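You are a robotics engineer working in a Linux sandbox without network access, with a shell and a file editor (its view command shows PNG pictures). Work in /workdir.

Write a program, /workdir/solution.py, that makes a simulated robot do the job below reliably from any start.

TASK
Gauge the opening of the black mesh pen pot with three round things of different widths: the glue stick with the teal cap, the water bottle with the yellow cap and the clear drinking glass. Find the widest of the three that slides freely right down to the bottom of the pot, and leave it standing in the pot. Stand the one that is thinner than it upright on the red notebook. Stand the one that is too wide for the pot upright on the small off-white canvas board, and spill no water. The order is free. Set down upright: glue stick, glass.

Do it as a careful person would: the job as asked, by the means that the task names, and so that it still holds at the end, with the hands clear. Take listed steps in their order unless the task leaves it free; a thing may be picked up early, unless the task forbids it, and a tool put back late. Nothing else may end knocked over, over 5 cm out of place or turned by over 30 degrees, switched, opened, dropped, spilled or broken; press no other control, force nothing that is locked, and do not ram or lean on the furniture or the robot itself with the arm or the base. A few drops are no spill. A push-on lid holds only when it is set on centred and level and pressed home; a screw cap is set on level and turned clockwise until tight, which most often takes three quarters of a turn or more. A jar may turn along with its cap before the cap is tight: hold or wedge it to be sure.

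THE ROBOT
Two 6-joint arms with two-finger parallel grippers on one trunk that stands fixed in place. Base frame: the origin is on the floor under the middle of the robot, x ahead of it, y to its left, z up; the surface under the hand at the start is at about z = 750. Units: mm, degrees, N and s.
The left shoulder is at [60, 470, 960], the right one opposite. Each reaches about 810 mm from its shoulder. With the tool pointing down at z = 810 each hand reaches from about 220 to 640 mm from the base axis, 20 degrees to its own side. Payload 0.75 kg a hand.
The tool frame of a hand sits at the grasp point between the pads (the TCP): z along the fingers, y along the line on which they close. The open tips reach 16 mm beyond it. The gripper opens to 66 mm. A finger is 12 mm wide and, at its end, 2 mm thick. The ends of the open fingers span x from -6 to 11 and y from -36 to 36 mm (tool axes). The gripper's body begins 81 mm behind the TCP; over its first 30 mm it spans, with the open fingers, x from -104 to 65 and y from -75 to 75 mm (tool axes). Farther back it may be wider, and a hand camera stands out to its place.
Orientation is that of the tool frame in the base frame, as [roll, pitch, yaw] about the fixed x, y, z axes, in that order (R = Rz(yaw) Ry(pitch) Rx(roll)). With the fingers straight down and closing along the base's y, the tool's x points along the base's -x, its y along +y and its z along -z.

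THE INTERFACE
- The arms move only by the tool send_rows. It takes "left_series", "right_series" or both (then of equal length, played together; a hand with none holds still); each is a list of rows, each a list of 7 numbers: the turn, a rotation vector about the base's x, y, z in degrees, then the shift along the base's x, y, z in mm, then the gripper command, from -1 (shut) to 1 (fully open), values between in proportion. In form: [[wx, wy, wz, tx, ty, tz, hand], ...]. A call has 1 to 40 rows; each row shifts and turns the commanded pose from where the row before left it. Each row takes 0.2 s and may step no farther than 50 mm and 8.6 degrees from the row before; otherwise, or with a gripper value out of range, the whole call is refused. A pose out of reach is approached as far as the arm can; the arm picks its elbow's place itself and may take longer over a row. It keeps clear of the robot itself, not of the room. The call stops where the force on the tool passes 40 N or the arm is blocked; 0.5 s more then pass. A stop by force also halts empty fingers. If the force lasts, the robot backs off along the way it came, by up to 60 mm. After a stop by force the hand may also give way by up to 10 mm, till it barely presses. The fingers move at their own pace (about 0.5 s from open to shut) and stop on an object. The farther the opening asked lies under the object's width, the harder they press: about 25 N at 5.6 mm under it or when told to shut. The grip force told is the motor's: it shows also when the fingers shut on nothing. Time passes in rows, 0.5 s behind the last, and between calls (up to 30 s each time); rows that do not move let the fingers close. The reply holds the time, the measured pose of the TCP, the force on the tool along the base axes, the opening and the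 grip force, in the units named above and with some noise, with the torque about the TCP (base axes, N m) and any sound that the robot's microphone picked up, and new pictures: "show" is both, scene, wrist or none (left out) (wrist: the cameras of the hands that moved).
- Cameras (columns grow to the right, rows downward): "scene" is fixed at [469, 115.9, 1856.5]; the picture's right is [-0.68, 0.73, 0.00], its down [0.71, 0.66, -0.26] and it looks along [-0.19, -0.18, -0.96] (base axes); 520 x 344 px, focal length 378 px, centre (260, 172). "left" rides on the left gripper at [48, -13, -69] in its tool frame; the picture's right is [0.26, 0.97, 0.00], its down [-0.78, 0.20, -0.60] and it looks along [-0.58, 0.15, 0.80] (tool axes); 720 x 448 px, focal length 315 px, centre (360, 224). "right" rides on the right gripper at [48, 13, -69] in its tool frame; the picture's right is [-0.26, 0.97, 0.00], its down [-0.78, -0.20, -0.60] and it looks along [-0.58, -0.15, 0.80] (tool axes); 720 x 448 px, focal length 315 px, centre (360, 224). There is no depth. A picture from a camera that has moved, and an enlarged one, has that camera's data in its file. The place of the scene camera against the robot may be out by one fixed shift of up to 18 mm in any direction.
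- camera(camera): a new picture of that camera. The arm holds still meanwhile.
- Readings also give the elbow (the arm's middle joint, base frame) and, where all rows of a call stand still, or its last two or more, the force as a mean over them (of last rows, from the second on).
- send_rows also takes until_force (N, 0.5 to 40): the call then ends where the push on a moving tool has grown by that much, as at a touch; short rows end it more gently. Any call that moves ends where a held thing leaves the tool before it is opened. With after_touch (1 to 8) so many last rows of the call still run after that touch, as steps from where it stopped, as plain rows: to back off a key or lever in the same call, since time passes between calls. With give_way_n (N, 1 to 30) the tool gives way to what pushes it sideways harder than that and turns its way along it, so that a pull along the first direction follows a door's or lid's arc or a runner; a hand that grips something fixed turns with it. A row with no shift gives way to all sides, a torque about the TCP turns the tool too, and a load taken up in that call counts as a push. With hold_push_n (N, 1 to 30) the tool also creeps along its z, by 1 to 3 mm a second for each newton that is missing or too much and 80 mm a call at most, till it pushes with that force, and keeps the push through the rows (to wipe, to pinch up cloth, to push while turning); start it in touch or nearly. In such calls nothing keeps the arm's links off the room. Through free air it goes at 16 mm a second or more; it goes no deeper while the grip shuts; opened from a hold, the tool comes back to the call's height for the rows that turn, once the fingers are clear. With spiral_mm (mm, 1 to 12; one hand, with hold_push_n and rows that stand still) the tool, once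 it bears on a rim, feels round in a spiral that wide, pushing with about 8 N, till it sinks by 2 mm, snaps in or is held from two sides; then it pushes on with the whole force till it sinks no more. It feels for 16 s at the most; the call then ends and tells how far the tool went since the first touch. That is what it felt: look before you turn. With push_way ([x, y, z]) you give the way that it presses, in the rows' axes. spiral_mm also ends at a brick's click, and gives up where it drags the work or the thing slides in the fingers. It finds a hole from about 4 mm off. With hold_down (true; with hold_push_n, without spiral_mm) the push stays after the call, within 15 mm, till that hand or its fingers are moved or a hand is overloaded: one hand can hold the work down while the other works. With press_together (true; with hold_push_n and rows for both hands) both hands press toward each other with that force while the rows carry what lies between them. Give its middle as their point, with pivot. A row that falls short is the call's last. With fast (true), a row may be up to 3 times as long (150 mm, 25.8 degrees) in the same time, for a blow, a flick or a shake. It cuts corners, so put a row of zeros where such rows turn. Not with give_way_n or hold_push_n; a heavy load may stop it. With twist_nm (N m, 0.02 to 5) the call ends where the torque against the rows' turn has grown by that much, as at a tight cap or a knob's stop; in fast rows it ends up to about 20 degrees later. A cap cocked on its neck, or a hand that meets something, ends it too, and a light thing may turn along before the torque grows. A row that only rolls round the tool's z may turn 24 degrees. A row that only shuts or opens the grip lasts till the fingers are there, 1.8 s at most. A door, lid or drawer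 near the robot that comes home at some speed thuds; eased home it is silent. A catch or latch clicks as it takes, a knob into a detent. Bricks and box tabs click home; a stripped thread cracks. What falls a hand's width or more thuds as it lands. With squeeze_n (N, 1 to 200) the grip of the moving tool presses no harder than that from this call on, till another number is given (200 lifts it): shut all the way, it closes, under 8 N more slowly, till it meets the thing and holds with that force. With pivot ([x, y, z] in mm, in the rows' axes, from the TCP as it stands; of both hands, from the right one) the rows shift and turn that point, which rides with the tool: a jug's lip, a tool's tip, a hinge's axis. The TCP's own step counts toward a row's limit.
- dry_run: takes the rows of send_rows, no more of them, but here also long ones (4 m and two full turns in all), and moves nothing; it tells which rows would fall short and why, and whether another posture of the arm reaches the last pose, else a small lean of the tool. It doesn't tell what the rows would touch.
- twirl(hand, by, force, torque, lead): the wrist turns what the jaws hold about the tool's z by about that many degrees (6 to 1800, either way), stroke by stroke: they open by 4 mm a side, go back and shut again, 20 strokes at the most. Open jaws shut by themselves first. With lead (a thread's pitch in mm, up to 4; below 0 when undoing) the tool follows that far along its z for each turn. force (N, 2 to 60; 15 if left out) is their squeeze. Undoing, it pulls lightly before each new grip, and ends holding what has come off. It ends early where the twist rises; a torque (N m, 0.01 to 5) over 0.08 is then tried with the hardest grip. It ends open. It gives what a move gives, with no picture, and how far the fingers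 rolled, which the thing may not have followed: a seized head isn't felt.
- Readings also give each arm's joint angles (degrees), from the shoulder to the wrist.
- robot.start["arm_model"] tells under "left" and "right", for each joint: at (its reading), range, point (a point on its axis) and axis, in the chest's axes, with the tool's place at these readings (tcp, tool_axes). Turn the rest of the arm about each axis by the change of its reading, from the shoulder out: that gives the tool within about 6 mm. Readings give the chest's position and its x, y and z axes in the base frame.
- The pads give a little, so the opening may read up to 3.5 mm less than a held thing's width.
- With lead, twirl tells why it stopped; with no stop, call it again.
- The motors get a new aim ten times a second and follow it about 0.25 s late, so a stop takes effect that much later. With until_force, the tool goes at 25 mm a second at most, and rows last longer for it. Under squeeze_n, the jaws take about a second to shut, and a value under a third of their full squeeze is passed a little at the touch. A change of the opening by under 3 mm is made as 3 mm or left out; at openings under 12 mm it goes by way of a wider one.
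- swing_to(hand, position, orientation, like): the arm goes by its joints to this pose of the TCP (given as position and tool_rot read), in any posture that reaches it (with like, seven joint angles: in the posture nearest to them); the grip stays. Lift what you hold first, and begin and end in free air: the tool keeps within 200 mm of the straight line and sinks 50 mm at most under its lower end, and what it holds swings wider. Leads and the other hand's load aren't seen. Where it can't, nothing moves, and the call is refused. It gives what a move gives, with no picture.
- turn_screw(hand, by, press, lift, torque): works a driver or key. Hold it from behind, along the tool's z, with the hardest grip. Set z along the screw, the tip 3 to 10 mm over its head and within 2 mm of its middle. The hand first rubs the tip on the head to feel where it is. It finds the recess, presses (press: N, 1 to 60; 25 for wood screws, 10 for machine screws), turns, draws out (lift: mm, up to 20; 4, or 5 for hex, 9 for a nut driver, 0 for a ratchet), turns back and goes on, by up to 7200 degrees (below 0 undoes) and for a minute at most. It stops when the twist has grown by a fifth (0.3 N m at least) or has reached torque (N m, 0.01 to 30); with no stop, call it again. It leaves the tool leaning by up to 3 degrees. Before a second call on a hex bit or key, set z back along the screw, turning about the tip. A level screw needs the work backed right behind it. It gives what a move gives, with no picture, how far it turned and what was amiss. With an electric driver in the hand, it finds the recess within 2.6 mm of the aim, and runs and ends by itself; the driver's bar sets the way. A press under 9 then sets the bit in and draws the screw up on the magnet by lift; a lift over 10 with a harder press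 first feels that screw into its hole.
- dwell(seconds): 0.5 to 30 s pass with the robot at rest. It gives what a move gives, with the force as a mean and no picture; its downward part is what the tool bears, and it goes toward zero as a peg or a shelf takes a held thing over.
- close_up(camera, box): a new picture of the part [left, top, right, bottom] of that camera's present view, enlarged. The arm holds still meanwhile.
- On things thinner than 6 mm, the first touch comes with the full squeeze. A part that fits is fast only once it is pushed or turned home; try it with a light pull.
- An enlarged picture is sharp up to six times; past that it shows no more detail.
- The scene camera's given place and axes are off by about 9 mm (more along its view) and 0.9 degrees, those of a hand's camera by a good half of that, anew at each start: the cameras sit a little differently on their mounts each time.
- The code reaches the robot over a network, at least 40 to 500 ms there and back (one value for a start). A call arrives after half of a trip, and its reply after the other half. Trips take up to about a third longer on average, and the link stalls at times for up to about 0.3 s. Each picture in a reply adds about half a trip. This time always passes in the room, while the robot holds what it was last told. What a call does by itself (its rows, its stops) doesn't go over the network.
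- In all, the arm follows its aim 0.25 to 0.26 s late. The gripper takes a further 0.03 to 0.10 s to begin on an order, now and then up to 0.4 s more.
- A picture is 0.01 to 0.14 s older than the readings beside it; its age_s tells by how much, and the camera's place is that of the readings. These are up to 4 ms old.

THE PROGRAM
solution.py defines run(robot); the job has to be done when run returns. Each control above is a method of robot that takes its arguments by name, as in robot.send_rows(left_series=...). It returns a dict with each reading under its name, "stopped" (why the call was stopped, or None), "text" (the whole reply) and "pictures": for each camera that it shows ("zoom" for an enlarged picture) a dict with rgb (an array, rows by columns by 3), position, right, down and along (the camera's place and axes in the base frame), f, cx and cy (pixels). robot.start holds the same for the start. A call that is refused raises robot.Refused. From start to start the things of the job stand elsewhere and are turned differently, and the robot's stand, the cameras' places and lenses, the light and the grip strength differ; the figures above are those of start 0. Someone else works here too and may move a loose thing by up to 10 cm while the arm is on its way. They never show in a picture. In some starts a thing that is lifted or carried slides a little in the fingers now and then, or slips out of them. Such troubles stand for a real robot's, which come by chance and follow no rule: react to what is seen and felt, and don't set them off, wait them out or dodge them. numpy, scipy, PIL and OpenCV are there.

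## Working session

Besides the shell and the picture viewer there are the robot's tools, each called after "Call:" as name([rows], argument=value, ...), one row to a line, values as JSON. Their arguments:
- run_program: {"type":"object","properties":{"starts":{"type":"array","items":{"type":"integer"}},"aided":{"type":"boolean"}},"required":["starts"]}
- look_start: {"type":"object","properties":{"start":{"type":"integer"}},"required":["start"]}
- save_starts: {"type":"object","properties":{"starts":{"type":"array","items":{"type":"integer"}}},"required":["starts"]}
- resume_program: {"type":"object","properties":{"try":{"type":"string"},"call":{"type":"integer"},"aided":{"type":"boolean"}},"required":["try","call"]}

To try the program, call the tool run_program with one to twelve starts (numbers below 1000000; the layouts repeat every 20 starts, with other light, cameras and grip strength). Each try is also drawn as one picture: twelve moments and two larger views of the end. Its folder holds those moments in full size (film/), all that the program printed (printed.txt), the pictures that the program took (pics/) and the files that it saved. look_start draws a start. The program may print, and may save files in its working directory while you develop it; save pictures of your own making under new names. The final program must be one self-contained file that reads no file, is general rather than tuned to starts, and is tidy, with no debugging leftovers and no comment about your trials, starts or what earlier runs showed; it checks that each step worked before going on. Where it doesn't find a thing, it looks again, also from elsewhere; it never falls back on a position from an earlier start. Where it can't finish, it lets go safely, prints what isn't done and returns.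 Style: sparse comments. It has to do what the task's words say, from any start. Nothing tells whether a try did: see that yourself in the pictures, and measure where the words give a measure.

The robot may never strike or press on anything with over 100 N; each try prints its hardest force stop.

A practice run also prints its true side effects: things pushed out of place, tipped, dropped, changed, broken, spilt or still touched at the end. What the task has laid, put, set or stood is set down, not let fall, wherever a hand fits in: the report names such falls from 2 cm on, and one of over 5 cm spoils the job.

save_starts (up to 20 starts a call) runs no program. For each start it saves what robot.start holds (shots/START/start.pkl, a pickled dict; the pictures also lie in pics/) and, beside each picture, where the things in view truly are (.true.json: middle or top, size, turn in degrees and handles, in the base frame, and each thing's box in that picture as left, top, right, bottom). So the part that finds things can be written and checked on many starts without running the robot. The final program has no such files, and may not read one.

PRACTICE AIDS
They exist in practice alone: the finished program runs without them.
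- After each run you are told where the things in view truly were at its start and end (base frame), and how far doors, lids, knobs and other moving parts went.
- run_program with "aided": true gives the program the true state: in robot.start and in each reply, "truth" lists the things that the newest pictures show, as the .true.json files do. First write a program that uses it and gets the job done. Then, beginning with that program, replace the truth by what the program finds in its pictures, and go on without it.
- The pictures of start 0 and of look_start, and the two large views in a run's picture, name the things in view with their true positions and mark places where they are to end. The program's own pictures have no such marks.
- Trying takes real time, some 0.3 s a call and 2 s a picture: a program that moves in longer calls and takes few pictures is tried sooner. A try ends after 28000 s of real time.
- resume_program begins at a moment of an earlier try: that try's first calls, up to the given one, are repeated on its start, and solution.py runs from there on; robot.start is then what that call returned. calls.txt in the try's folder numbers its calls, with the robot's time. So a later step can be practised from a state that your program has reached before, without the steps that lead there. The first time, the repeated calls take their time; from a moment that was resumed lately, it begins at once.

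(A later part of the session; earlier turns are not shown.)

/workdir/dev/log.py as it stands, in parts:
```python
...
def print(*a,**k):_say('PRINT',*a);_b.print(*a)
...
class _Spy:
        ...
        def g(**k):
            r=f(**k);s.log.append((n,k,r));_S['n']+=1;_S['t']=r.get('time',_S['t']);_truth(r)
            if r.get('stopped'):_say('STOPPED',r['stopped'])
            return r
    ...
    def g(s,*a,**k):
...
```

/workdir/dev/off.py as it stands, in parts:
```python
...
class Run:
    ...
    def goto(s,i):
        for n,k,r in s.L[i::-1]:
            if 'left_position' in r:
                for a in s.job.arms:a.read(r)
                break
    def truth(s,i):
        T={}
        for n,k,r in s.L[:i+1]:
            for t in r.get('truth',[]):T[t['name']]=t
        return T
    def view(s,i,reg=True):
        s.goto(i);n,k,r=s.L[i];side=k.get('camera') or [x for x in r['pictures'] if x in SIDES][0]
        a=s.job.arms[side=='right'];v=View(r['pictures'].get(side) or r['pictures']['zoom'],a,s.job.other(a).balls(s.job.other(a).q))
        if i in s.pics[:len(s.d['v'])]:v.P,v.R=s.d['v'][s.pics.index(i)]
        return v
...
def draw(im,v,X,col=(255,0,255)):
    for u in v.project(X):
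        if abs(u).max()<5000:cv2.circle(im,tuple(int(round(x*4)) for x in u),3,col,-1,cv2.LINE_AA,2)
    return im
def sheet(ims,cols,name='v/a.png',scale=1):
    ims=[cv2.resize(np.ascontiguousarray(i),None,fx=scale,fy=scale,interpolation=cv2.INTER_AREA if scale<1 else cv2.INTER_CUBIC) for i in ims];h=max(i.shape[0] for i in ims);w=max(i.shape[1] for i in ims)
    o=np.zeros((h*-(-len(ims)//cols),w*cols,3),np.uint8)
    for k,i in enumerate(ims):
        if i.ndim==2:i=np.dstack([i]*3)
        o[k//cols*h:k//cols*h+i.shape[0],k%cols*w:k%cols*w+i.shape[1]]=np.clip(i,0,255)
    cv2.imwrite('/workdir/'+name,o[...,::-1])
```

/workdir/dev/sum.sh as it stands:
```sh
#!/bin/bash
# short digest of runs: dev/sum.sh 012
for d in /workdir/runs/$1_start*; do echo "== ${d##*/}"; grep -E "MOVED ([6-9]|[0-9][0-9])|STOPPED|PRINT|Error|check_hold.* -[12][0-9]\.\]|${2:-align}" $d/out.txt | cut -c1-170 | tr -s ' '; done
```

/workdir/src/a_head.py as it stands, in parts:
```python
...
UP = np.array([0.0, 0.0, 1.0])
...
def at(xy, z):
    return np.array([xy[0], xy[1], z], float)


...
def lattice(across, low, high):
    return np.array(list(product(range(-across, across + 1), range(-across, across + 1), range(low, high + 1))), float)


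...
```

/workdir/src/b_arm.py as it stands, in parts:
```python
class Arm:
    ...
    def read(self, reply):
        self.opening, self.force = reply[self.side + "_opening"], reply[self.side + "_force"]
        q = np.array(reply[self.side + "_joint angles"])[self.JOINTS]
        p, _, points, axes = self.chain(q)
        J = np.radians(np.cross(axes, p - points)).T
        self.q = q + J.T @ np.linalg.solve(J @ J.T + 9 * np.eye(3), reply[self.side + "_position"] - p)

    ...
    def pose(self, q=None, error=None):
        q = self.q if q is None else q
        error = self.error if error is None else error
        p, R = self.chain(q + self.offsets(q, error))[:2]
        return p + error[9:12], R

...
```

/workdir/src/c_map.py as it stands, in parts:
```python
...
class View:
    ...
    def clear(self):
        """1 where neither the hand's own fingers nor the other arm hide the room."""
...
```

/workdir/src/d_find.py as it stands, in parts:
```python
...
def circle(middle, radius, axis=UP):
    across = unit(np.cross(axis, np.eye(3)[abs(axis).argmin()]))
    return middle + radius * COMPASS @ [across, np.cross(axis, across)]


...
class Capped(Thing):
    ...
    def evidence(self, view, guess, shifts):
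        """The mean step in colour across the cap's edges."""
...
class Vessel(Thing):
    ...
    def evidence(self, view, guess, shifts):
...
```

Call:
run_program(starts=[255,215,115,116,117,118], aided=true)

```text
start 255: the program ran to its end; ended at 595 s after 289 calls; force stops 0; side effects: none; picture: runs/026_start255/film.png
truly, at the start (base frame, mm): glue stick middle [529.0, 125.0, 798.0], turned 124.0 degrees; notebook middle [441.0, 451.0, 756.0], turned 122.0 degrees; water bottle middle [425.0, -25.0, 856.0], turned -64.0 degrees; pen pot middle [371.0, 106.0, 799.0], turned -70.0 degrees; brush water glass middle [377.0, -164.0, 796.0], turned 104.0 degrees; small canvas board middle [459.0, -337.0, 751.0], turned 61.0 degrees; lid middle [425.0, -25.0, 960.0], turned -64.0 degrees; clear ruler middle [665.0, -21.0, 764.0], turned 92.0 degrees; white eraser middle [630.0, -255.0, 756.0], turned -65.0 degrees; short yellow pencil middle [676.0, -1.0, 768.0], turned 71.0 degrees
truly, at the end (base frame, mm): glue stick middle [439.0, 448.0, 811.0], turned 156.0 degrees; notebook middle [441.0, 451.0, 756.0], turned 122.0 degrees; water bottle middle [371.0, 107.0, 860.0], turned -52.0 degrees; pen pot middle [371.0, 106.0, 799.0], turned -70.0 degrees; brush water glass middle [458.0, -335.0, 799.0], turned 79.0 degrees; small canvas board middle [459.0, -337.0, 751.0], turned 61.0 degrees; lid middle [371.0, 107.0, 964.0], turned -52.0 degrees; art brush middle [615.0, 400.0, 755.0], turned -91.0 degrees; green soft lead pencil middle [595.0, -400.0, 754.0], turned 86.0 degrees; white eraser middle [630.0, -255.0, 756.0], turned -65.0 degrees; art brush middle [655.0, 400.0, 755.0], turned -88.0 degrees
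truly, parts that move: lamp shade turns from -50 (shut) to 50 (open) degrees: -0 at the start, -0 to -0 on the way, -0 at the end; watercolour box lid turns from 0 (shut) to 115 (open) degrees: 115 at the start, 115 to 115 on the way, 115 at the end; shavings drawer slides from 0 (shut) to 50 (open) mm: 0 at the start, 0 to 0 on the way, 0 at the end; right table drawer slides from 0 (shut) to 320 (open) mm: 0 at the start, 0 to 0 on the way, 0 at the end

start 215: the program ran to its end; ended at 858 s after 390 calls; force stops 0; side effects: none; picture: runs/026_start215/film.png
truly, at the start (base frame, mm): glue stick middle [529.0, 125.0, 798.0], turned 124.0 degrees; notebook middle [441.0, 451.0, 756.0], turned 122.0 degrees; water bottle middle [425.0, -25.0, 856.0], turned -64.0 degrees; pen pot middle [371.0, 106.0, 799.0], turned -70.0 degrees; brush water glass middle [377.0, -164.0, 796.0], turned 104.0 degrees; small canvas board middle [459.0, -337.0, 751.0], turned 61.0 degrees; lid middle [425.0, -25.0, 960.0], turned -64.0 degrees; clear ruler middle [665.0, -21.0, 764.0], turned 92.0 degrees; short yellow pencil middle [676.0, -1.0, 768.0], turned 71.0 degrees; white eraser middle [630.0, -255.0, 756.0], turned -65.0 degrees
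truly, at the end (base frame, mm): glue stick middle [442.0, 454.0, 811.0], turned 151.0 degrees; notebook middle [441.0, 451.0, 756.0], turned 122.0 degrees; water bottle middle [371.0, 109.0, 860.0], turned -51.0 degrees; pen pot middle [371.0, 106.0, 799.0], turned -70.0 degrees; brush water glass middle [462.0, -341.0, 799.0], turned 70.0 degrees; small canvas board middle [459.0, -337.0, 751.0], turned 61.0 degrees; lid middle [371.0, 109.0, 964.0], turned -51.0 degrees; art brush middle [615.0, 400.0, 755.0], turned -91.0 degrees; green soft lead pencil middle [595.0, -400.0, 754.0], turned 86.0 degrees; white eraser middle [630.0, -255.0, 756.0], turned -65.0 degrees; art brush middle [655.0, 400.0, 755.0], turned -88.0 degrees
truly, parts that move: lamp shade turns from -50 (shut) to 50 (open) degrees: -0 at the start, -0 to -0 on the way, -0 at the end; watercolour box lid turns from 0 (shut) to 115 (open) degrees: 115 at the start, 115 to 115 on the way, 115 at the end; right table drawer slides from 0 (shut) to 320 (open) mm: 0 at the start, 0 to 0 on the way, 0 at the end
Looking again: the glass has slid too far
Looking again: the glass has slid too far

start 115: the program ran to its end; ended at 492 s after 254 calls; force stops 0; side effects: none; picture: runs/026_start115/film.png
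truly, at the start (base frame, mm): glue stick middle [529.0, 125.0, 798.0], turned 124.0 degrees; notebook middle [441.0, 451.0, 756.0], turned 122.0 degrees; water bottle middle [425.0, -25.0, 856.0], turned -64.0 degrees; pen pot middle [371.0, 106.0, 799.0], turned -70.0 degrees; brush water glass middle [377.0, -164.0, 796.0], turned 104.0 degrees; small canvas board middle [459.0, -337.0, 751.0], turned 61.0 degrees; lid middle [425.0, -25.0, 960.0], turned -64.0 degrees; clear ruler middle [665.0, -21.0, 764.0], turned 92.0 degrees; white eraser middle [630.0, -255.0, 756.0], turned -65.0 degrees; short yellow pencil middle [676.0, -1.0, 768.0], turned 71.0 degrees
truly, at the end (base frame, mm): glue stick middle [444.0, 455.0, 811.0], turned 159.0 degrees; notebook middle [441.0, 451.0, 756.0], turned 122.0 degrees; water bottle middle [372.0, 105.0, 860.0], turned -51.0 degrees; pen pot middle [371.0, 106.0, 799.0], turned -70.0 degrees; brush water glass middle [458.0, -336.0, 799.0], turned 75.0 degrees; small canvas board middle [459.0, -337.0, 751.0], turned 61.0 degrees; lid middle [372.0, 105.0, 964.0], turned -51.0 degrees; art brush middle [615.0, 400.0, 755.0], turned -91.0 degrees; green soft lead pencil middle [595.0, -400.0, 754.0], turned 86.0 degrees; white eraser middle [630.0, -255.0, 756.0], turned -65.0 degrees; art brush middle [655.0, 400.0, 755.0], turned -88.0 degrees
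truly, parts that move: lamp shade turns from -50 (shut) to 50 (open) degrees: -0 at the start, -0 to -0 on the way, -0 at the end; watercolour box lid turns from 0 (shut) to 115 (open) degrees: 115 at the start, 115 to 115 on the way, 115 at the end; shavings drawer slides from 0 (shut) to 50 (open) mm: 0 at the start, 0 to 0 on the way, 0 at the end; right table drawer slides from 0 (shut) to 320 (open) mm: 0 at the start, 0 to 0 on the way, 0 at the end

start 116: the program ran to its end; ended at 596 s after 263 calls; force stops 0; side effects: none; picture: runs/026_start116/film.png
truly, at the start (base frame, mm): glue stick middle [568.0, 78.0, 798.0], turned 70.0 degrees; notebook middle [402.0, 271.0, 756.0], turned -30.0 degrees; water bottle middle [422.0, -90.0, 856.0], turned 86.0 degrees; pen pot middle [413.0, 55.0, 799.0], turned -155.0 degrees; brush water glass middle [425.0, -279.0, 796.0], turned -11.0 degrees; small canvas board middle [396.0, -430.0, 751.0], turned -32.0 degrees; lid middle [422.0, -90.0, 960.0], turned 86.0 degrees
truly, at the end (base frame, mm): glue stick middle [402.0, 267.0, 811.0], turned 77.0 degrees; notebook middle [402.0, 271.0, 756.0], turned -30.0 degrees; water bottle middle [415.0, 55.0, 860.0], turned 100.0 degrees; pen pot middle [413.0, 55.0, 799.0], turned -155.0 degrees; brush water glass middle [390.0, -429.0, 799.0], turned -27.0 degrees; small canvas board middle [396.0, -430.0, 751.0], turned -32.0 degrees; lid middle [415.0, 55.0, 964.0], turned 100.0 degrees; art brush middle [615.0, 300.0, 755.0], turned -91.0 degrees; white eraser middle [630.0, -355.0, 756.0], turned -65.0 degrees; art brush middle [655.0, 300.0, 755.0], turned -88.0 degrees; green soft lead pencil middle [595.0, -500.0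, 754.0], turned 86.0 degrees
truly, parts that move: lamp shade turns from -50 (shut) to 50 (open) degrees: -0 at the start, -0 to -0 on the way, -0 at the end; shavings drawer slides from 0 (shut) to 50 (open) mm: 0 at the start, 0 to 0 on the way, 0 at the end; watercolour box lid turns from 0 (shut) to 115 (open) degrees: 115 at the start, 115 to 115 on the way, 115 at the end

start 117: the program ran to its end; ended at 532 s after 251 calls; force stops 0; side effects: none; picture: runs/026_start117/film.png
truly, at the start (base frame, mm): glue stick middle [333.0, 31.0, 798.0], turned -16.0 degrees; notebook middle [356.0, 333.0, 756.0], turned 19.0 degrees; water bottle middle [454.0, -52.0, 856.0], turned 43.0 degrees; pen pot middle [467.0, 112.0, 799.0], turned -62.0 degrees; brush water glass middle [317.0, -70.0, 796.0], turned -112.0 degrees; small canvas board middle [410.0, -349.0, 751.0], turned -172.0 degrees; lid middle [454.0, -52.0, 960.0], turned 43.0 degrees; art brush middle [565.0, 350.0, 755.0], turned -91.0 degrees; short yellow pencil middle [626.0, -51.0, 768.0], turned 71.0 degrees; art brush middle [605.0, 350.0, 755.0], turned -88.0 degrees; clear ruler middle [615.0, -71.0, 764.0], turned 92.0 degrees
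truly, at the end (base frame, mm): glue stick middle [359.0, 334.0, 811.0], turned 18.0 degrees; notebook middle [356.0, 333.0, 756.0], turned 19.0 degrees; water bottle middle [468.0, 114.0, 860.0], turned 56.0 degrees; pen pot middle [467.0, 112.0, 799.0], turned -62.0 degrees; brush water glass middle [412.0, -349.0, 799.0], turned -147.0 degrees; small canvas board middle [410.0, -349.0, 751.0], turned -172.0 degrees; lid middle [468.0, 114.0, 964.0], turned 56.0 degrees; art brush middle [565.0, 350.0, 755.0], turned -91.0 degrees; white eraser middle [580.0, -305.0, 756.0], turned -65.0 degrees; green soft lead pencil middle [545.0, -450.0, 754.0], turned 86.0 degrees; art brush middle [605.0, 350.0, 755.0], turned -88.0 degrees
truly, parts that move: watercolour box lid turns from 0 (shut) to 115 (open) degrees: 115 at the start, 115 to 115 on the way, 115 at the end; lamp switch slides from 0 (shut) to 3 (open) mm: -0 at the start, -0 to -0 on the way, -0 at the end; lamp shade turns from -50 (shut) to 50 (open) degrees: -0 at the start, -0 to -0 on the way, -0 at the end; lamp arm turns from -25 (shut) to 45 (open) degrees: -0 at the start, -0 to -0 on the way, -0 at the end

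start 118: the program ran to its end; ended at 621 s after 271 calls; force stops 0; side effects: none; picture: runs/026_start118/film.png
truly, at the start (base frame, mm): glue stick middle [372.0, 171.0, 798.0], turned -115.0 degrees; notebook middle [361.0, 439.0, 756.0], turned 12.0 degrees; water bottle middle [340.0, -35.0, 856.0], turned 20.0 degrees; pen pot middle [329.0, 76.0, 799.0], turned 162.0 degrees; brush water glass middle [417.0, -149.0, 796.0], turned -88.0 degrees; small canvas board middle [396.0, -344.0, 751.0], turned 153.0 degrees; lid middle [340.0, -35.0, 960.0], turned 20.0 degrees; white eraser middle [530.0, -255.0, 756.0], turned -65.0 degrees; clear ruler middle [565.0, -21.0, 764.0], turned 92.0 degrees; short yellow pencil middle [576.0, -1.0, 768.0], turned 71.0 degrees; lamp shade middle [634.0, 42.0, 1272.0], turned to -0.0 degrees (shut -50.0, open 50.0); drawing of the hut middle [605.0, 0.0, 763.0], its own corners [[710.0, -149.0, 763.0], [710.0, 148.0, 763.0], [500.0, 148.0, 763.0], [500.0, -149.0, 763.0]], 100% lying open; green writing pad middle [610.0, -2.0, 761.0], turned 93.0 degrees; art brush middle [515.0, 400.0, 755.0], turned -91.0 degrees; blue lap board middle [618.0, -1.0, 755.0], turned 91.0 degrees; green soft lead pencil middle [495.0, -400.0, 754.0], turned 86.0 degrees
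truly, at the end (base frame, mm): glue stick middle [363.0, 437.0, 811.0], turned -77.0 degrees; notebook middle [361.0, 439.0, 756.0], turned 12.0 degrees; water bottle middle [328.0, 76.0, 860.0], turned 23.0 degrees; pen pot middle [329.0, 76.0, 799.0], turned 162.0 degrees; brush water glass middle [390.0, -340.0, 799.0], turned -113.0 degrees; small canvas board middle [396.0, -344.0, 751.0], turned 153.0 degrees; lid middle [328.0, 76.0, 964.0], turned 23.0 degrees; art brush middle [515.0, 400.0, 755.0], turned -91.0 degrees; green soft lead pencil middle [495.0, -400.0, 754.0], turned 86.0 degrees; white eraser middle [530.0, -255.0, 756.0], turned -65.0 degrees; art brush middle [555.0, 400.0, 755.0], turned -88.0 degrees; lamp shade middle [634.0, 42.0, 1272.0], turned to -0.0 degrees (shut -50.0, open 50.0); even-sided set square middle [633.0, -436.0, 751.0], turned -86.0 degrees; protractor middle [636.0, -303.0, 751.0], turned -98.0 degrees; lamp arm middle [801.0, 316.0, 1195.0], turned to -0.0 degrees (shut -25.0, open 45.0); long set square middle [549.0, -566.0, 751.0], turned -86.0 degrees
truly, parts that move: lamp shade turns from -50 (shut) to 50 (open) degrees: -0 at the start, -0 to -0 on the way, -0 at the end; lamp arm turns from -25 (shut) to 45 (open) degrees: -0 at the start, -0 to -0 on the way, -0 at the end; watercolour box lid turns from 0 (shut) to 115 (open) degrees: 115 at the start, 115 to 115 on the way, 115 at the end; shavings drawer slides from 0 (shut) to 50 (open) mm: 0 at the start, 0 to 0 on the way, 0 at the end
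```

```bash
cd /workdir; dev/sum.sh 026 "align|True o|relocate|TROUBLE" | grep -v "check_hold.*False"; grep -n -B14 -A32 "check_hold TROUBLE" runs/026_start215/out.txt | grep -v disturbed | cut -c1-150 | tr -s ' ' | head -90
```

```text
== 026_start115
 150 c77 relocate left (glass) -> False 
 387 c199 align right -> True 0.0/0.64 1.0/0.74 -1.5/0.59 -3.0/0.49 [ 1.5 -2.1] true [ 1. -3.]
== 026_start116
 119 c45 check_hold right -> True o 3.8 foot [ 426.9 -275.8 769. ] [ 0. -2. -7.]0.31
 275 c118 relocate left (canvas board) -> False 
 446 c195 check_hold right -> True o 25.3 foot [422.4 -90.8 797.4] [-2. -1. -6.]0.10
 471 c207 align right -> True -1.0/0.46 6.0/0.75 1.5/0.50 7.0/0.45 [6.4 3.5] true [7. 4.]
== 026_start117
 388 c180 check_hold left -> True o 25.4 foot [451.2 -50.7 785.1] [-2. 1. -7.]0.11
 419 c196 align left -> True 1.0/0.75 -3.5/0.52 0.5/0.61 1.5/0.58 [4.8 3.3] true [4. 1.]
== 026_start118
 504 c218 align right -> True 1.0/0.57 1.5/0.75 4.0/0.53 3.0/0.57 [ 0.7 -1.4] true [ 1. -1.]
== 026_start215
 112 c41 check_hold left -> True o 23.4 foot [524.9 129.8 767.7] [ 2. -1. -11.]0.28
 180 c81 relocate left (glass) -> False 
 283 c126 ~ glass [ 381 -159 750 1] MOVED 6
 296 c134 check_hold TROUBLE the glass has slid too far
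 296 c134 carry TROUBLE the glass has slid too far
 296 c134 deliver TROUBLE the glass has slid too far
 296 c134 PRINT Looking again: the glass has slid too far
 430 c194 check_hold TROUBLE the glass has slid too far
 430 c194 carry TROUBLE the glass has slid too far
 430 c194 deliver TROUBLE the glass has slid too far
 430 c194 PRINT Looking again: the glass has slid too far
 600 c268 align right -> True -1.0/0.57 2.5/0.79 -2.5/0.61 1.5/0.47 [2.9 3.2] true [3. 2.]
 743 c334 check_hold right -> True o 2.9 foot [ 404.9 -218.4 759.2] [ 2. 2. -10.]0.23
== 026_start255
 167 c79 relocate left (glass) -> False 
 281 c131 relocate right (notebook) -> False 
 291 c138 check_hold right -> True o 2.9 foot [ 377.7 -163.9 756.1] [ 2. -2. -13.]0.24
 448 c216 relocate right (notebook) -> False 
 484 c234 align right -> True -1.0/0.65 -0.5/0.81 -2.0/0.62 -0.5/0.52 [0.2 1.5] true [0. 0.]
53- 272 c120 confirm right glass -> [ 376.2 -165.8 750. ] [ 3. -1. 2.]0.28
55- 276 c123 confirm right glass -> [ 377.2 -160.8 750. ] [ 1. 5. -2.]0.26
56- 281 c125 settle -> err [ 0.2 1.8 -0.2] 0.2 calls 1
57- 283 c126 ~ glass [ 381 -159 750 1] MOVED 6
58- 283 c126 pick glass right grasp -> 
59- 286 c127 ~ glass [ 381 -160 767 2] 
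60- 286 c128 check_hold right -> False o 4.2 foot [ 375.5 -161.1 769.2] [ 2. 0. -22.]0.12
62- 291 c130 ~ glass [ 406 -218 767 1] 
63- 291 c131 check_hold right -> False o 3.8 foot [ 402.2 -218.7 772.1] [ 2. 2. -23.]0.17
65- 296 c133 ~ glass [ 436 -276 770 2] 
66: 296 c134 check_hold TROUBLE the glass has slid too far
67- 296 c134 carry TROUBLE the glass has slid too far
68- 296 c134 deliver TROUBLE the glass has slid too far
69- 296 c134 PRINT Looking again: the glass has slid too far
70- 299 c135 ~ glass [ 439 -276 795 2] 
71- 303 c136 ~ glass [ 405 -221 796 1] 
72- 303 c136 carry right [ 400. -220. 776.] -> True 
73- 305 c137 ~ glass [ 404 -219 791 2] 
74- 306 c138 ~ glass [ 403 -221 783 2] 
75- 308 c139 ~ glass [ 405 -220 778 2] 
76- 310 c140 ~ glass [ 403 -219 775 2] 
77- 312 c141 ~ glass [ 404 -219 769 2] 
78- 314 c142 ~ glass [ 404 -220 767 2] 
79- 315 c143 ~ glass [ 405 -221 763 2] 
80- 317 c144 ~ glass [ 405 -221 758 2] 
81- 319 c145 ~ glass [ 404 -220 754 2] 
82- 321 c146 ~ glass [ 404 -220 751 2] 
83- 324 c148 ~ glass [ 404 -221 749 2] 
84- 325 c149 lower right [ 400. -220. 750.] -> -19.7 
85- 328 c150 ~ glass [ 403 -220 750 0] 
86- 332 c151 release right -> 
87- 332 c151 put_down right -> 
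88- 404 c183 locate -> stick [436.9 456.3 761.8] ottle [421.1 -24.8 750.2] glass [ 401. -219.1 750. ] n pot [366.8 106.1 750. ] ebook [435. 452. 75
89- TRUE stick [442 454 763 0] book [441 451 750 0] bottle [425 -25 750 0] pot [371 106 750 0] glass [ 403 -220 750 0] board [ 459 -337 
90- 404 c183 choose (glass water bottle) 1 -> plan(glass 34 right cost 0.8) 
92- 419 c187 confirm right glass -> [ 403. -217.1 750. ] [ 2. 2. -3.]0.27
94- 422 c190 confirm right glass -> [ 404. -217.1 750. ] [ 1. 0. -3.]0.26
95- 426 c191 settle -> err [-0.9 -1.1 -0.3] 0.2 calls 0
96- 428 c192 ~ glass [ 406 -219 750 1] MOVED 3
97- 428 c192 pick glass right grasp -> 
98- 430 c193 ~ glass [ 407 -221 768 1] 
99: 430 c194 check_hold TROUBLE the glass has slid too far
100- 430 c194 carry TROUBLE the glass has slid too far
101- 430 c194 deliver TROUBLE the glass has slid too far
102- 430 c194 PRINT Looking again: the glass has slid too far
103- 433 c195 ~ glass [ 407 -221 799 1] 
104- 433 c195 carry right [ 404. -217.1 776. ] -> True 
105- 435 c196 ~ glass [ 406 -218 793 1] 
106- 437 c197 ~ glass [ 407 -217 787 1] 
107- 439 c198 ~ glass [ 407 -217 783 1] 
108- 441 c199 ~ glass [ 406 -217 778 1] 
109- 442 c200 ~ glass [ 405 -218 772 1] 
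110- 444 c201 ~ glass [ 406 -218 768 1] 
111- 446 c202 ~ glass [ 408 -216 766 1] 
112- 448 c203 ~ glass [ 407 -216 761 1] 
113- 450 c204 ~ glass [ 407 -218 757 1] 
114- 451 c205 ~ glass [ 407 -218 754 1] 
115- 453 c206 ~ glass [ 407 -218 750 1] 
116- 454 c207 lower right [ 404. -217.1 750. ] -> -22.5 
117- 460 c209 release right -> 
118- 460 c209 put_down right -> 
119- 534 c242 locate -> stick [436.4 456.1 762.4] ottle [421.5 -25. 750.2] glass [ 405. -217.3 750. ] n pot [366.9 106.2 750. ] ebook [435. 452. 7
120- TRUE stick [442 454 763 0] book [441 451 750 0] bottle [425 -25 750 0] pot [371 106 750 0] glass [ 407 -218 750 1] board [ 459 -337
121- 534 c242 choose (glass water bottle) 2 -> plan(water bottle 32 right cost 0.0) 
122- 551 c244 flip right -> 
124- 560 c249 confirm right water bottle -> [423.5 -20. 750.2] [2. 5. 3.]0.29
126- 564 c252 confirm right water bottle -> [422.5 -21. 750.2] [-1. -1. 3.]0.28
127- 571 c255 settle -> err [ 0.3 -1.1 0.3] 0.4 calls 2
128- 574 c256 pick water bottle right grasp -> 
129- 578 c257 ~ bottle [426 -24 800 1] 
130- 578 c258 check_hold right -> False o 25.0 foot [422.6 -21.8 800.2] [-2. -1. -4.]0.10
131- 583 c259 ~ bottle [427 -23 873 0] 
```

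```bash
cd /workdir; cat > dev/t23.py <<'EOF'
exec(open('/workdir/dev/off.py').read())
ims=[]
for x in sys.argv[1:]:
    s,n=x.split(':');r=Run('runs/'+s);n=int(n);v=r.view(n);g=r.job.glass
    T=r.truth(n)['brush water glass'];foot=at(T['centre'],T['foot_top_z'][0]);sh=lattice(8,-34,8)
    sc=g.evidence(v,foot,sh)
    print(x,foot,' '.join('%d:%.2f'%(z,sc[sh[:,2]==z].max()) for z in range(-34,9,2)))
    b=sh[sc.argmax()];print(b)
    im=v.rgb.copy();ims.append(im[::-1,::-1].copy());draw(im,v,circle(foot+b+90.5*UP,38.5));draw(im,v,circle(foot+at(b,0)+90.5*UP,38.5),(0,255,0));ims.append(im[::-1,::-1])
sheet(ims,2)
EOF
python dev/t23.py 026_start215:128 026_start215:194
```

```text
026_start215:128 [ 381. -160.  768.] -34:0.22 -32:0.22 -30:0.21 -28:0.20 -26:0.20 -24:0.22 -22:0.24 -20:0.25 -18:0.26 -16:0.26 -14:0.26 -12:0.26 -10:0.24 -8:0.20 -6:0.18 -4:0.16 -2:0.14 0:0.13 2:0.10 4:0.11 6:0.10 8:0.09
[  8.   3. -15.]
026_start215:194 [ 407. -221.  768.] -34:0.20 -32:0.20 -30:0.18 -28:0.19 -26:0.22 -24:0.24 -22:0.24 -20:0.25 -18:0.25 -16:0.26 -14:0.25 -12:0.24 -10:0.21 -8:0.19 -6:0.18 -4:0.16 -2:0.14 0:0.13 2:0.13 4:0.11 6:0.10 8:0.10
[  8.   2. -16.]
```

View /workdir/v/a.png

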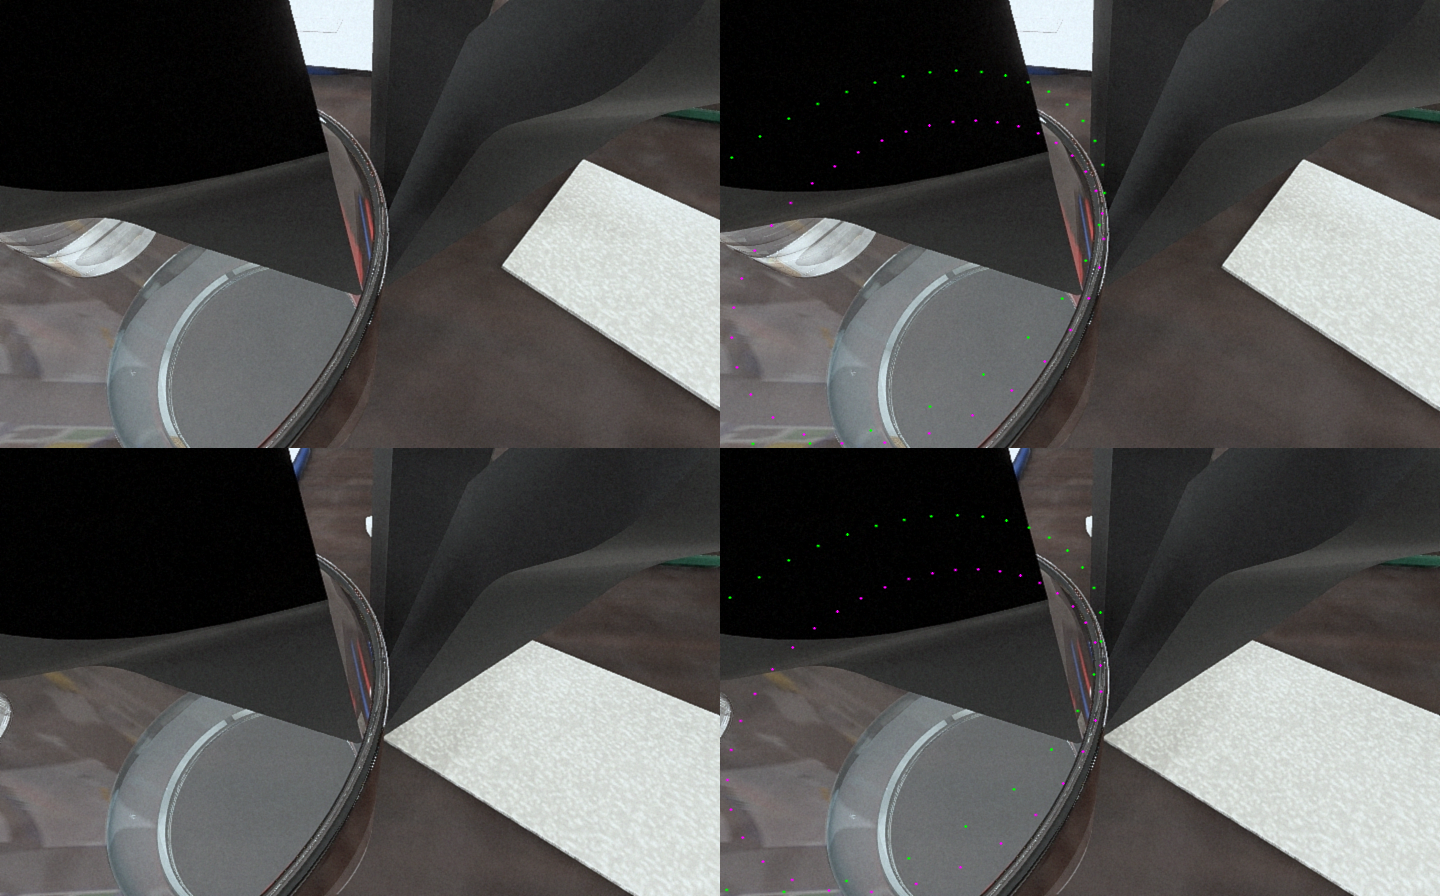

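```bash
cd /workdir; cat > dev/t23.py <<'EOF'
exec(open('/workdir/dev/off.py').read())
ims=[]
for x in sys.argv[1:]:
    s,n=x.split(':');r=Run('runs/'+s);n=int(n);v=r.view(n);g=r.job.glass
    T=r.truth(n)['brush water glass'];foot=at(T['centre'],T['foot_top_z'][0]);sh=lattice(20,-34,16)
    sc=g.evidence(v,foot,sh)
    print(x,foot,v.arm.pose()[0],v.arm.error,'\n',' '.join('%d:%.2f%s'%(z,sc[sh[:,2]==z].max(),sh[sh[:,2]==z][sc[sh[:,2]==z].argmax(),:2]) for z in range(-32,17,4)))
    b=sh[sh[:,2]==0][sc[sh[:,2]==0].argmax()];print(b)
    im=np.clip(v.rgb*1.8,0,255).astype(np.uint8);draw(im,v,circle(foot+b+90.5*UP,38.5));draw(im,v,circle(foot+90.5*UP,38.5),(0,255,0));ims.append(im[::-1,::-1])
sheet(ims,2)
EOF
python dev/t23.py 026_start215:118 026_start215:122 026_start215:128 026_start215:194
```

```text
Traceback (most recent call last):
  File "/workdir/dev/t23.py", line 4, in <module>
    s,n=x.split(':');r=Run('runs/'+s);n=int(n);v=r.view(n);g=r.job.glass
                                                 ~~~~~~^^^
  File "<string>", line 25, in view
IndexError: list index out of range
```

View /workdir/v/a.png

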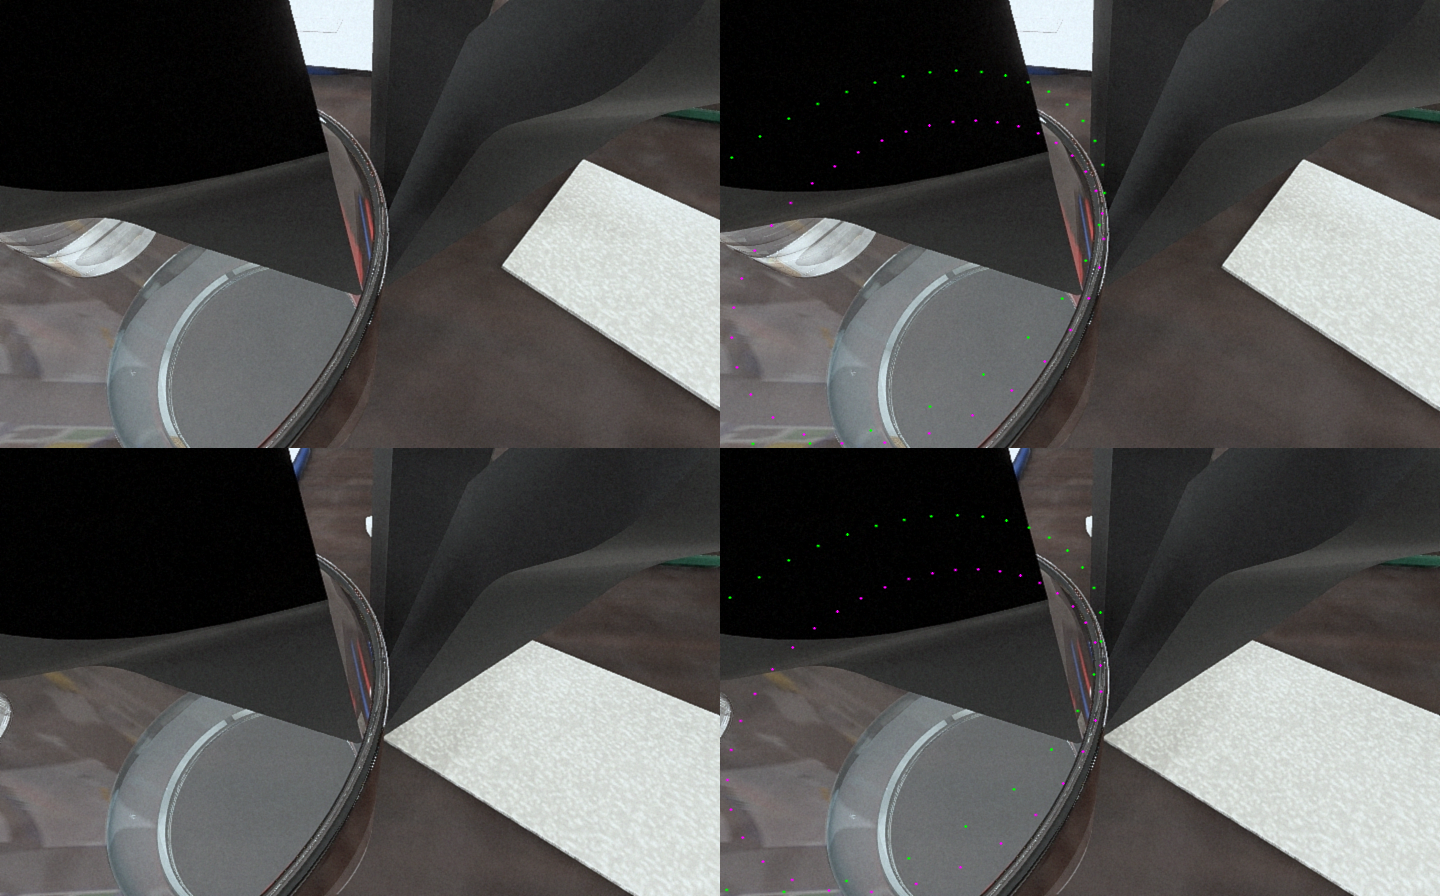

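```bash
cd /workdir; python dev/t23.py 026_start215:119 026_start215:122 026_start215:128 026_start215:194
```

```text
026_start215:119 [ 377. -164.  750.] [ 394.1 -194.   895.4] [ 0.7 -0.   0.1 -1.1  0.3 -1.8  0.   0.   0.1 -0.  -0.  -0.  -0.5  0.3 -0.1 -8.7 -1.4 13.1] 
 -32:0.26[9. 0.] -28:0.27[9. 0.] -24:0.26[9. 1.] -20:0.25[8. 1.] -16:0.24[8. 2.] -12:0.25[ 6. 13.] -8:0.26[-1.  5.] -4:0.28[-2.  4.] 0:0.28[1. 1.] 4:0.28[-2. -2.] 8:0.24[-3. -2.] 12:0.18[-5. -3.] 16:0.16[ 9. -2.]
[1. 1. 0.]
026_start215:122 [ 377. -164.  750.] [ 395.1 -198.3  867. ] [ 0.7 -0.   0.1 -1.1  0.3 -1.8  0.   0.   0.1 -0.  -0.  -0.  -0.5  0.3 -0.1 -8.7 -1.4 13.1] 
 -32:0.25[9. 1.] -28:0.27[9. 1.] -24:0.28[9. 1.] -20:0.29[9. 1.] -16:0.28[8. 2.] -12:0.27[8. 3.] -8:0.23[6. 2.] -4:0.24[-1.  3.] 0:0.24[-1.  2.] 4:0.24[-2. -2.] 8:0.20[-4. -3.] 12:0.20[-8.  2.] 16:0.19[-4.  1.]
[-1.  2.  0.]
026_start215:128 [ 381. -160.  768.] [ 398.5 -189.4  842.2] [ 0.7 -0.   0.1 -1.1  0.3 -1.8  0.   0.   0.1 -0.  -0.  -0.  -0.5  0.3 -0.1 -8.7 -1.4 13.1] 
 -32:0.22[8. 3.] -28:0.22[ 0. 11.] -24:0.24[2. 9.] -20:0.25[6. 7.] -16:0.26[8. 4.] -12:0.27[9. 0.] -8:0.24[10. -2.] -4:0.22[11. -7.] 0:0.20[11. -4.] 4:0.18[ 13. -16.] 8:0.18[ 14. -18.] 12:0.16[ 15. -20.] 16:0.15[ 15. -19.]
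[11. -4.  0.]
026_start215:194 [ 407. -221.  768.] [ 419.9 -252.9  841. ] [ 0.7 -0.   0.1 -1.1  0.3 -1.8  0.   0.   0.1 -0.  -0.  -0.  -0.5  0.3 -0.1 -8.7 -1.4 13.1] 
 -32:0.21[ 6. 18.] -28:0.21[ 1. 10.] -24:0.24[4. 7.] -20:0.25[7. 5.] -16:0.26[8. 2.] -12:0.25[ 9. -2.] -8:0.22[10. -5.] -4:0.19[ 9. -4.] 0:0.17[10. -7.] 4:0.16[ 11. -19.] 8:0.15[ 11. -20.] 12:0.12[ 11. -14.] 16:0.12[ 12. -17.]
[10. -7.  0.]
```

View /workdir/v/a.png

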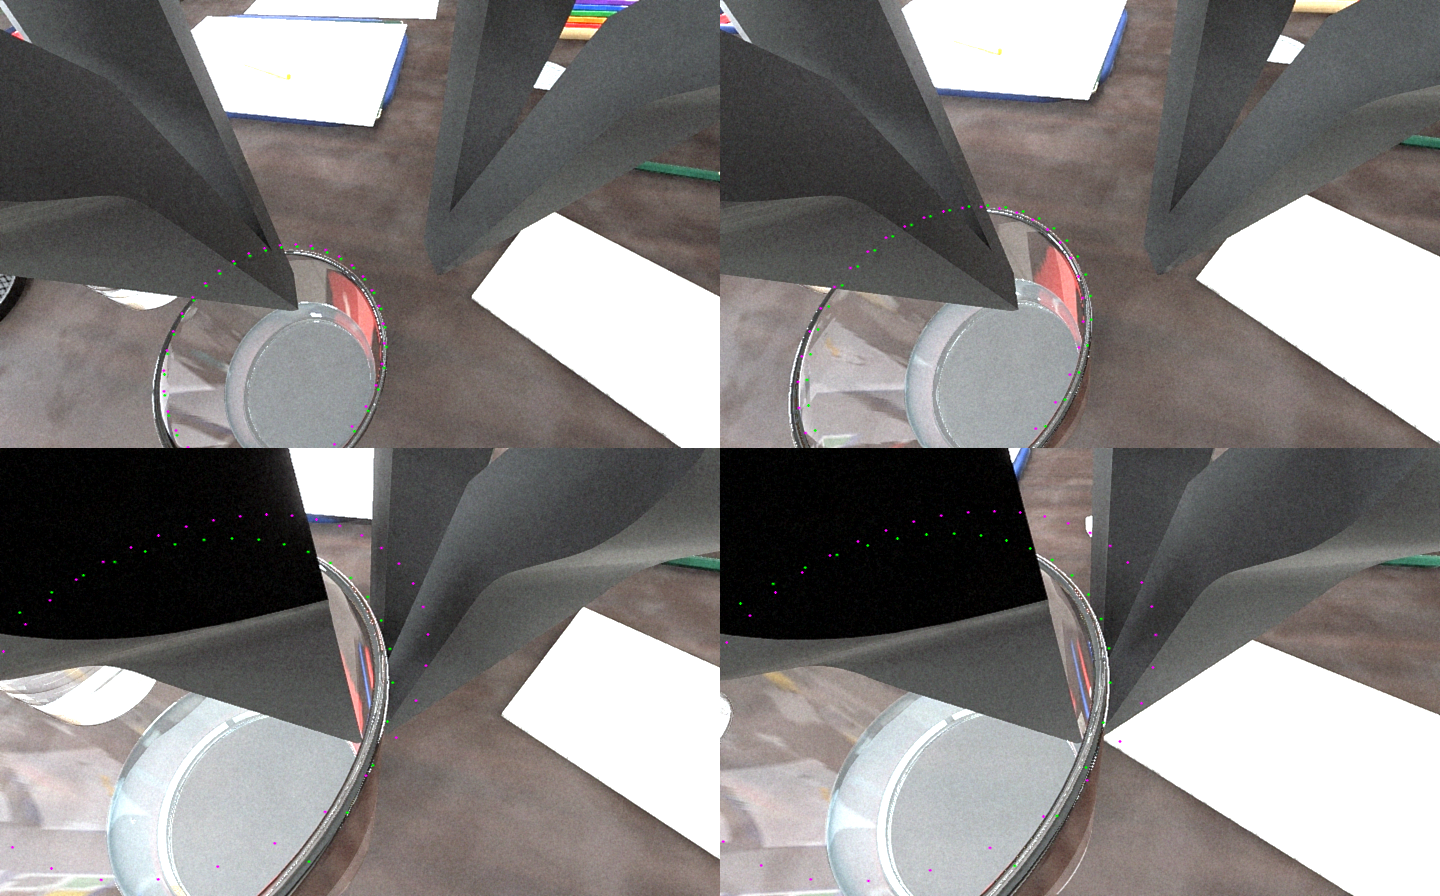

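```bash
cd /workdir; ls -d runs/0{1,2}*_start* | sed 's/runs.//;s/_start/:/' | tr '\n' ' '; du -sh runs; cat > dev/t24.py <<'EOF'
# data set of pictures of held things, with true slides
exec(open('/workdir/dev/off.py').read())
N={'glue stick':'glue stick','water bottle':'water bottle','glass':'brush water glass'}
D=[]
for path in sorted(sum([glob.glob('runs/%s_start*'%x) for x in sys.argv[1:]],[])):
    try:r=Run(path)
    except Exception as e:print(path,e);continue
    cur=None
    for name,n,a in r.d['ev'] or []:
        if name=='pick':
            th=[t for t in r.job.things if t.name in a][0];arm=r.job.arms['right' in a];r.goto(n);p,R=arm.pose()
            T=r.truth(n)[N[th.name]];foot=at(T['centre'],T['foot_top_z'][0])
            cur=dict(path=path,name=th.name,foot=R.T@(foot-p),axis=R.T@UP,items=[]);D.append(cur)
        if name=='check_hold' and cur:
            if not r.L[n][2].get('pictures'):continue
            v=r.view(n);p,R=arm.pose();T=r.truth(n)[N[th.name]]
            slid=(p+R@cur['foot'])[2]-T['foot_top_z'][0]
            cur['items'].append(dict(n=n,rgb=v.rgb,clear=v.clear.astype(np.uint8),P=R.T@(v.P-p),R=R.T@v.R,f=v.f,centre=v.centre,slid=slid,tilt=T['tilt'],opening=arm.opening))
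for c in D:
    s=[i['slid'] for i in c['items']]
    if s and max(s)>5:print(c['path'],c['name'],' '.join('%.0f'%x for x in s))
print(len(D));pickle.dump(D,open('/tmp/held.pkl','wb'))
EOF
python dev/t24.py 015 016 017 021 025 026
```

```text
010:1 011:1 012:0 012:1 012:2 012:3 012:4 012:5 013:10 013:11 013:6 013:7 013:8 013:9 014:0 014:3 015:12 015:13 015:15 015:16 015:18 015:19 016:101 016:102 016:104 016:105 016:106 016:15 017:101 017:102 017:104 017:105 017:107 017:108 018:104 019:104 020:104 021:107 021:109 021:110 021:111 021:112 021:113 025:114 025:215 025:235 025:240 025:251 025:255 026:115 026:116 026:117 026:118 026:215 026:255 9.1G	runs
runs/015_start15 glass -0 -0 14 18 17 17 17
runs/015_start16 glue stick 8 8 7 8 8 9
runs/016_start105 glass 0 -0 -0 -0 6
runs/016_start15 glue stick 5 5 4 5 5 5 5 5
runs/017_start107 glass -1 -1 -0 5 5
runs/021_start112 glass 1 1 11 11
runs/021_start113 glue stick 5 5 5 5 4
runs/021_start113 water bottle 4 3 3 3 6
runs/025_start114 water bottle 6 5 6 6 5
runs/025_start235 water bottle 6 6 7 7
runs/025_start251 water bottle 7 7 6 7 7
runs/026_start215 glue stick 11 11 12 11 11 12 11
118
```

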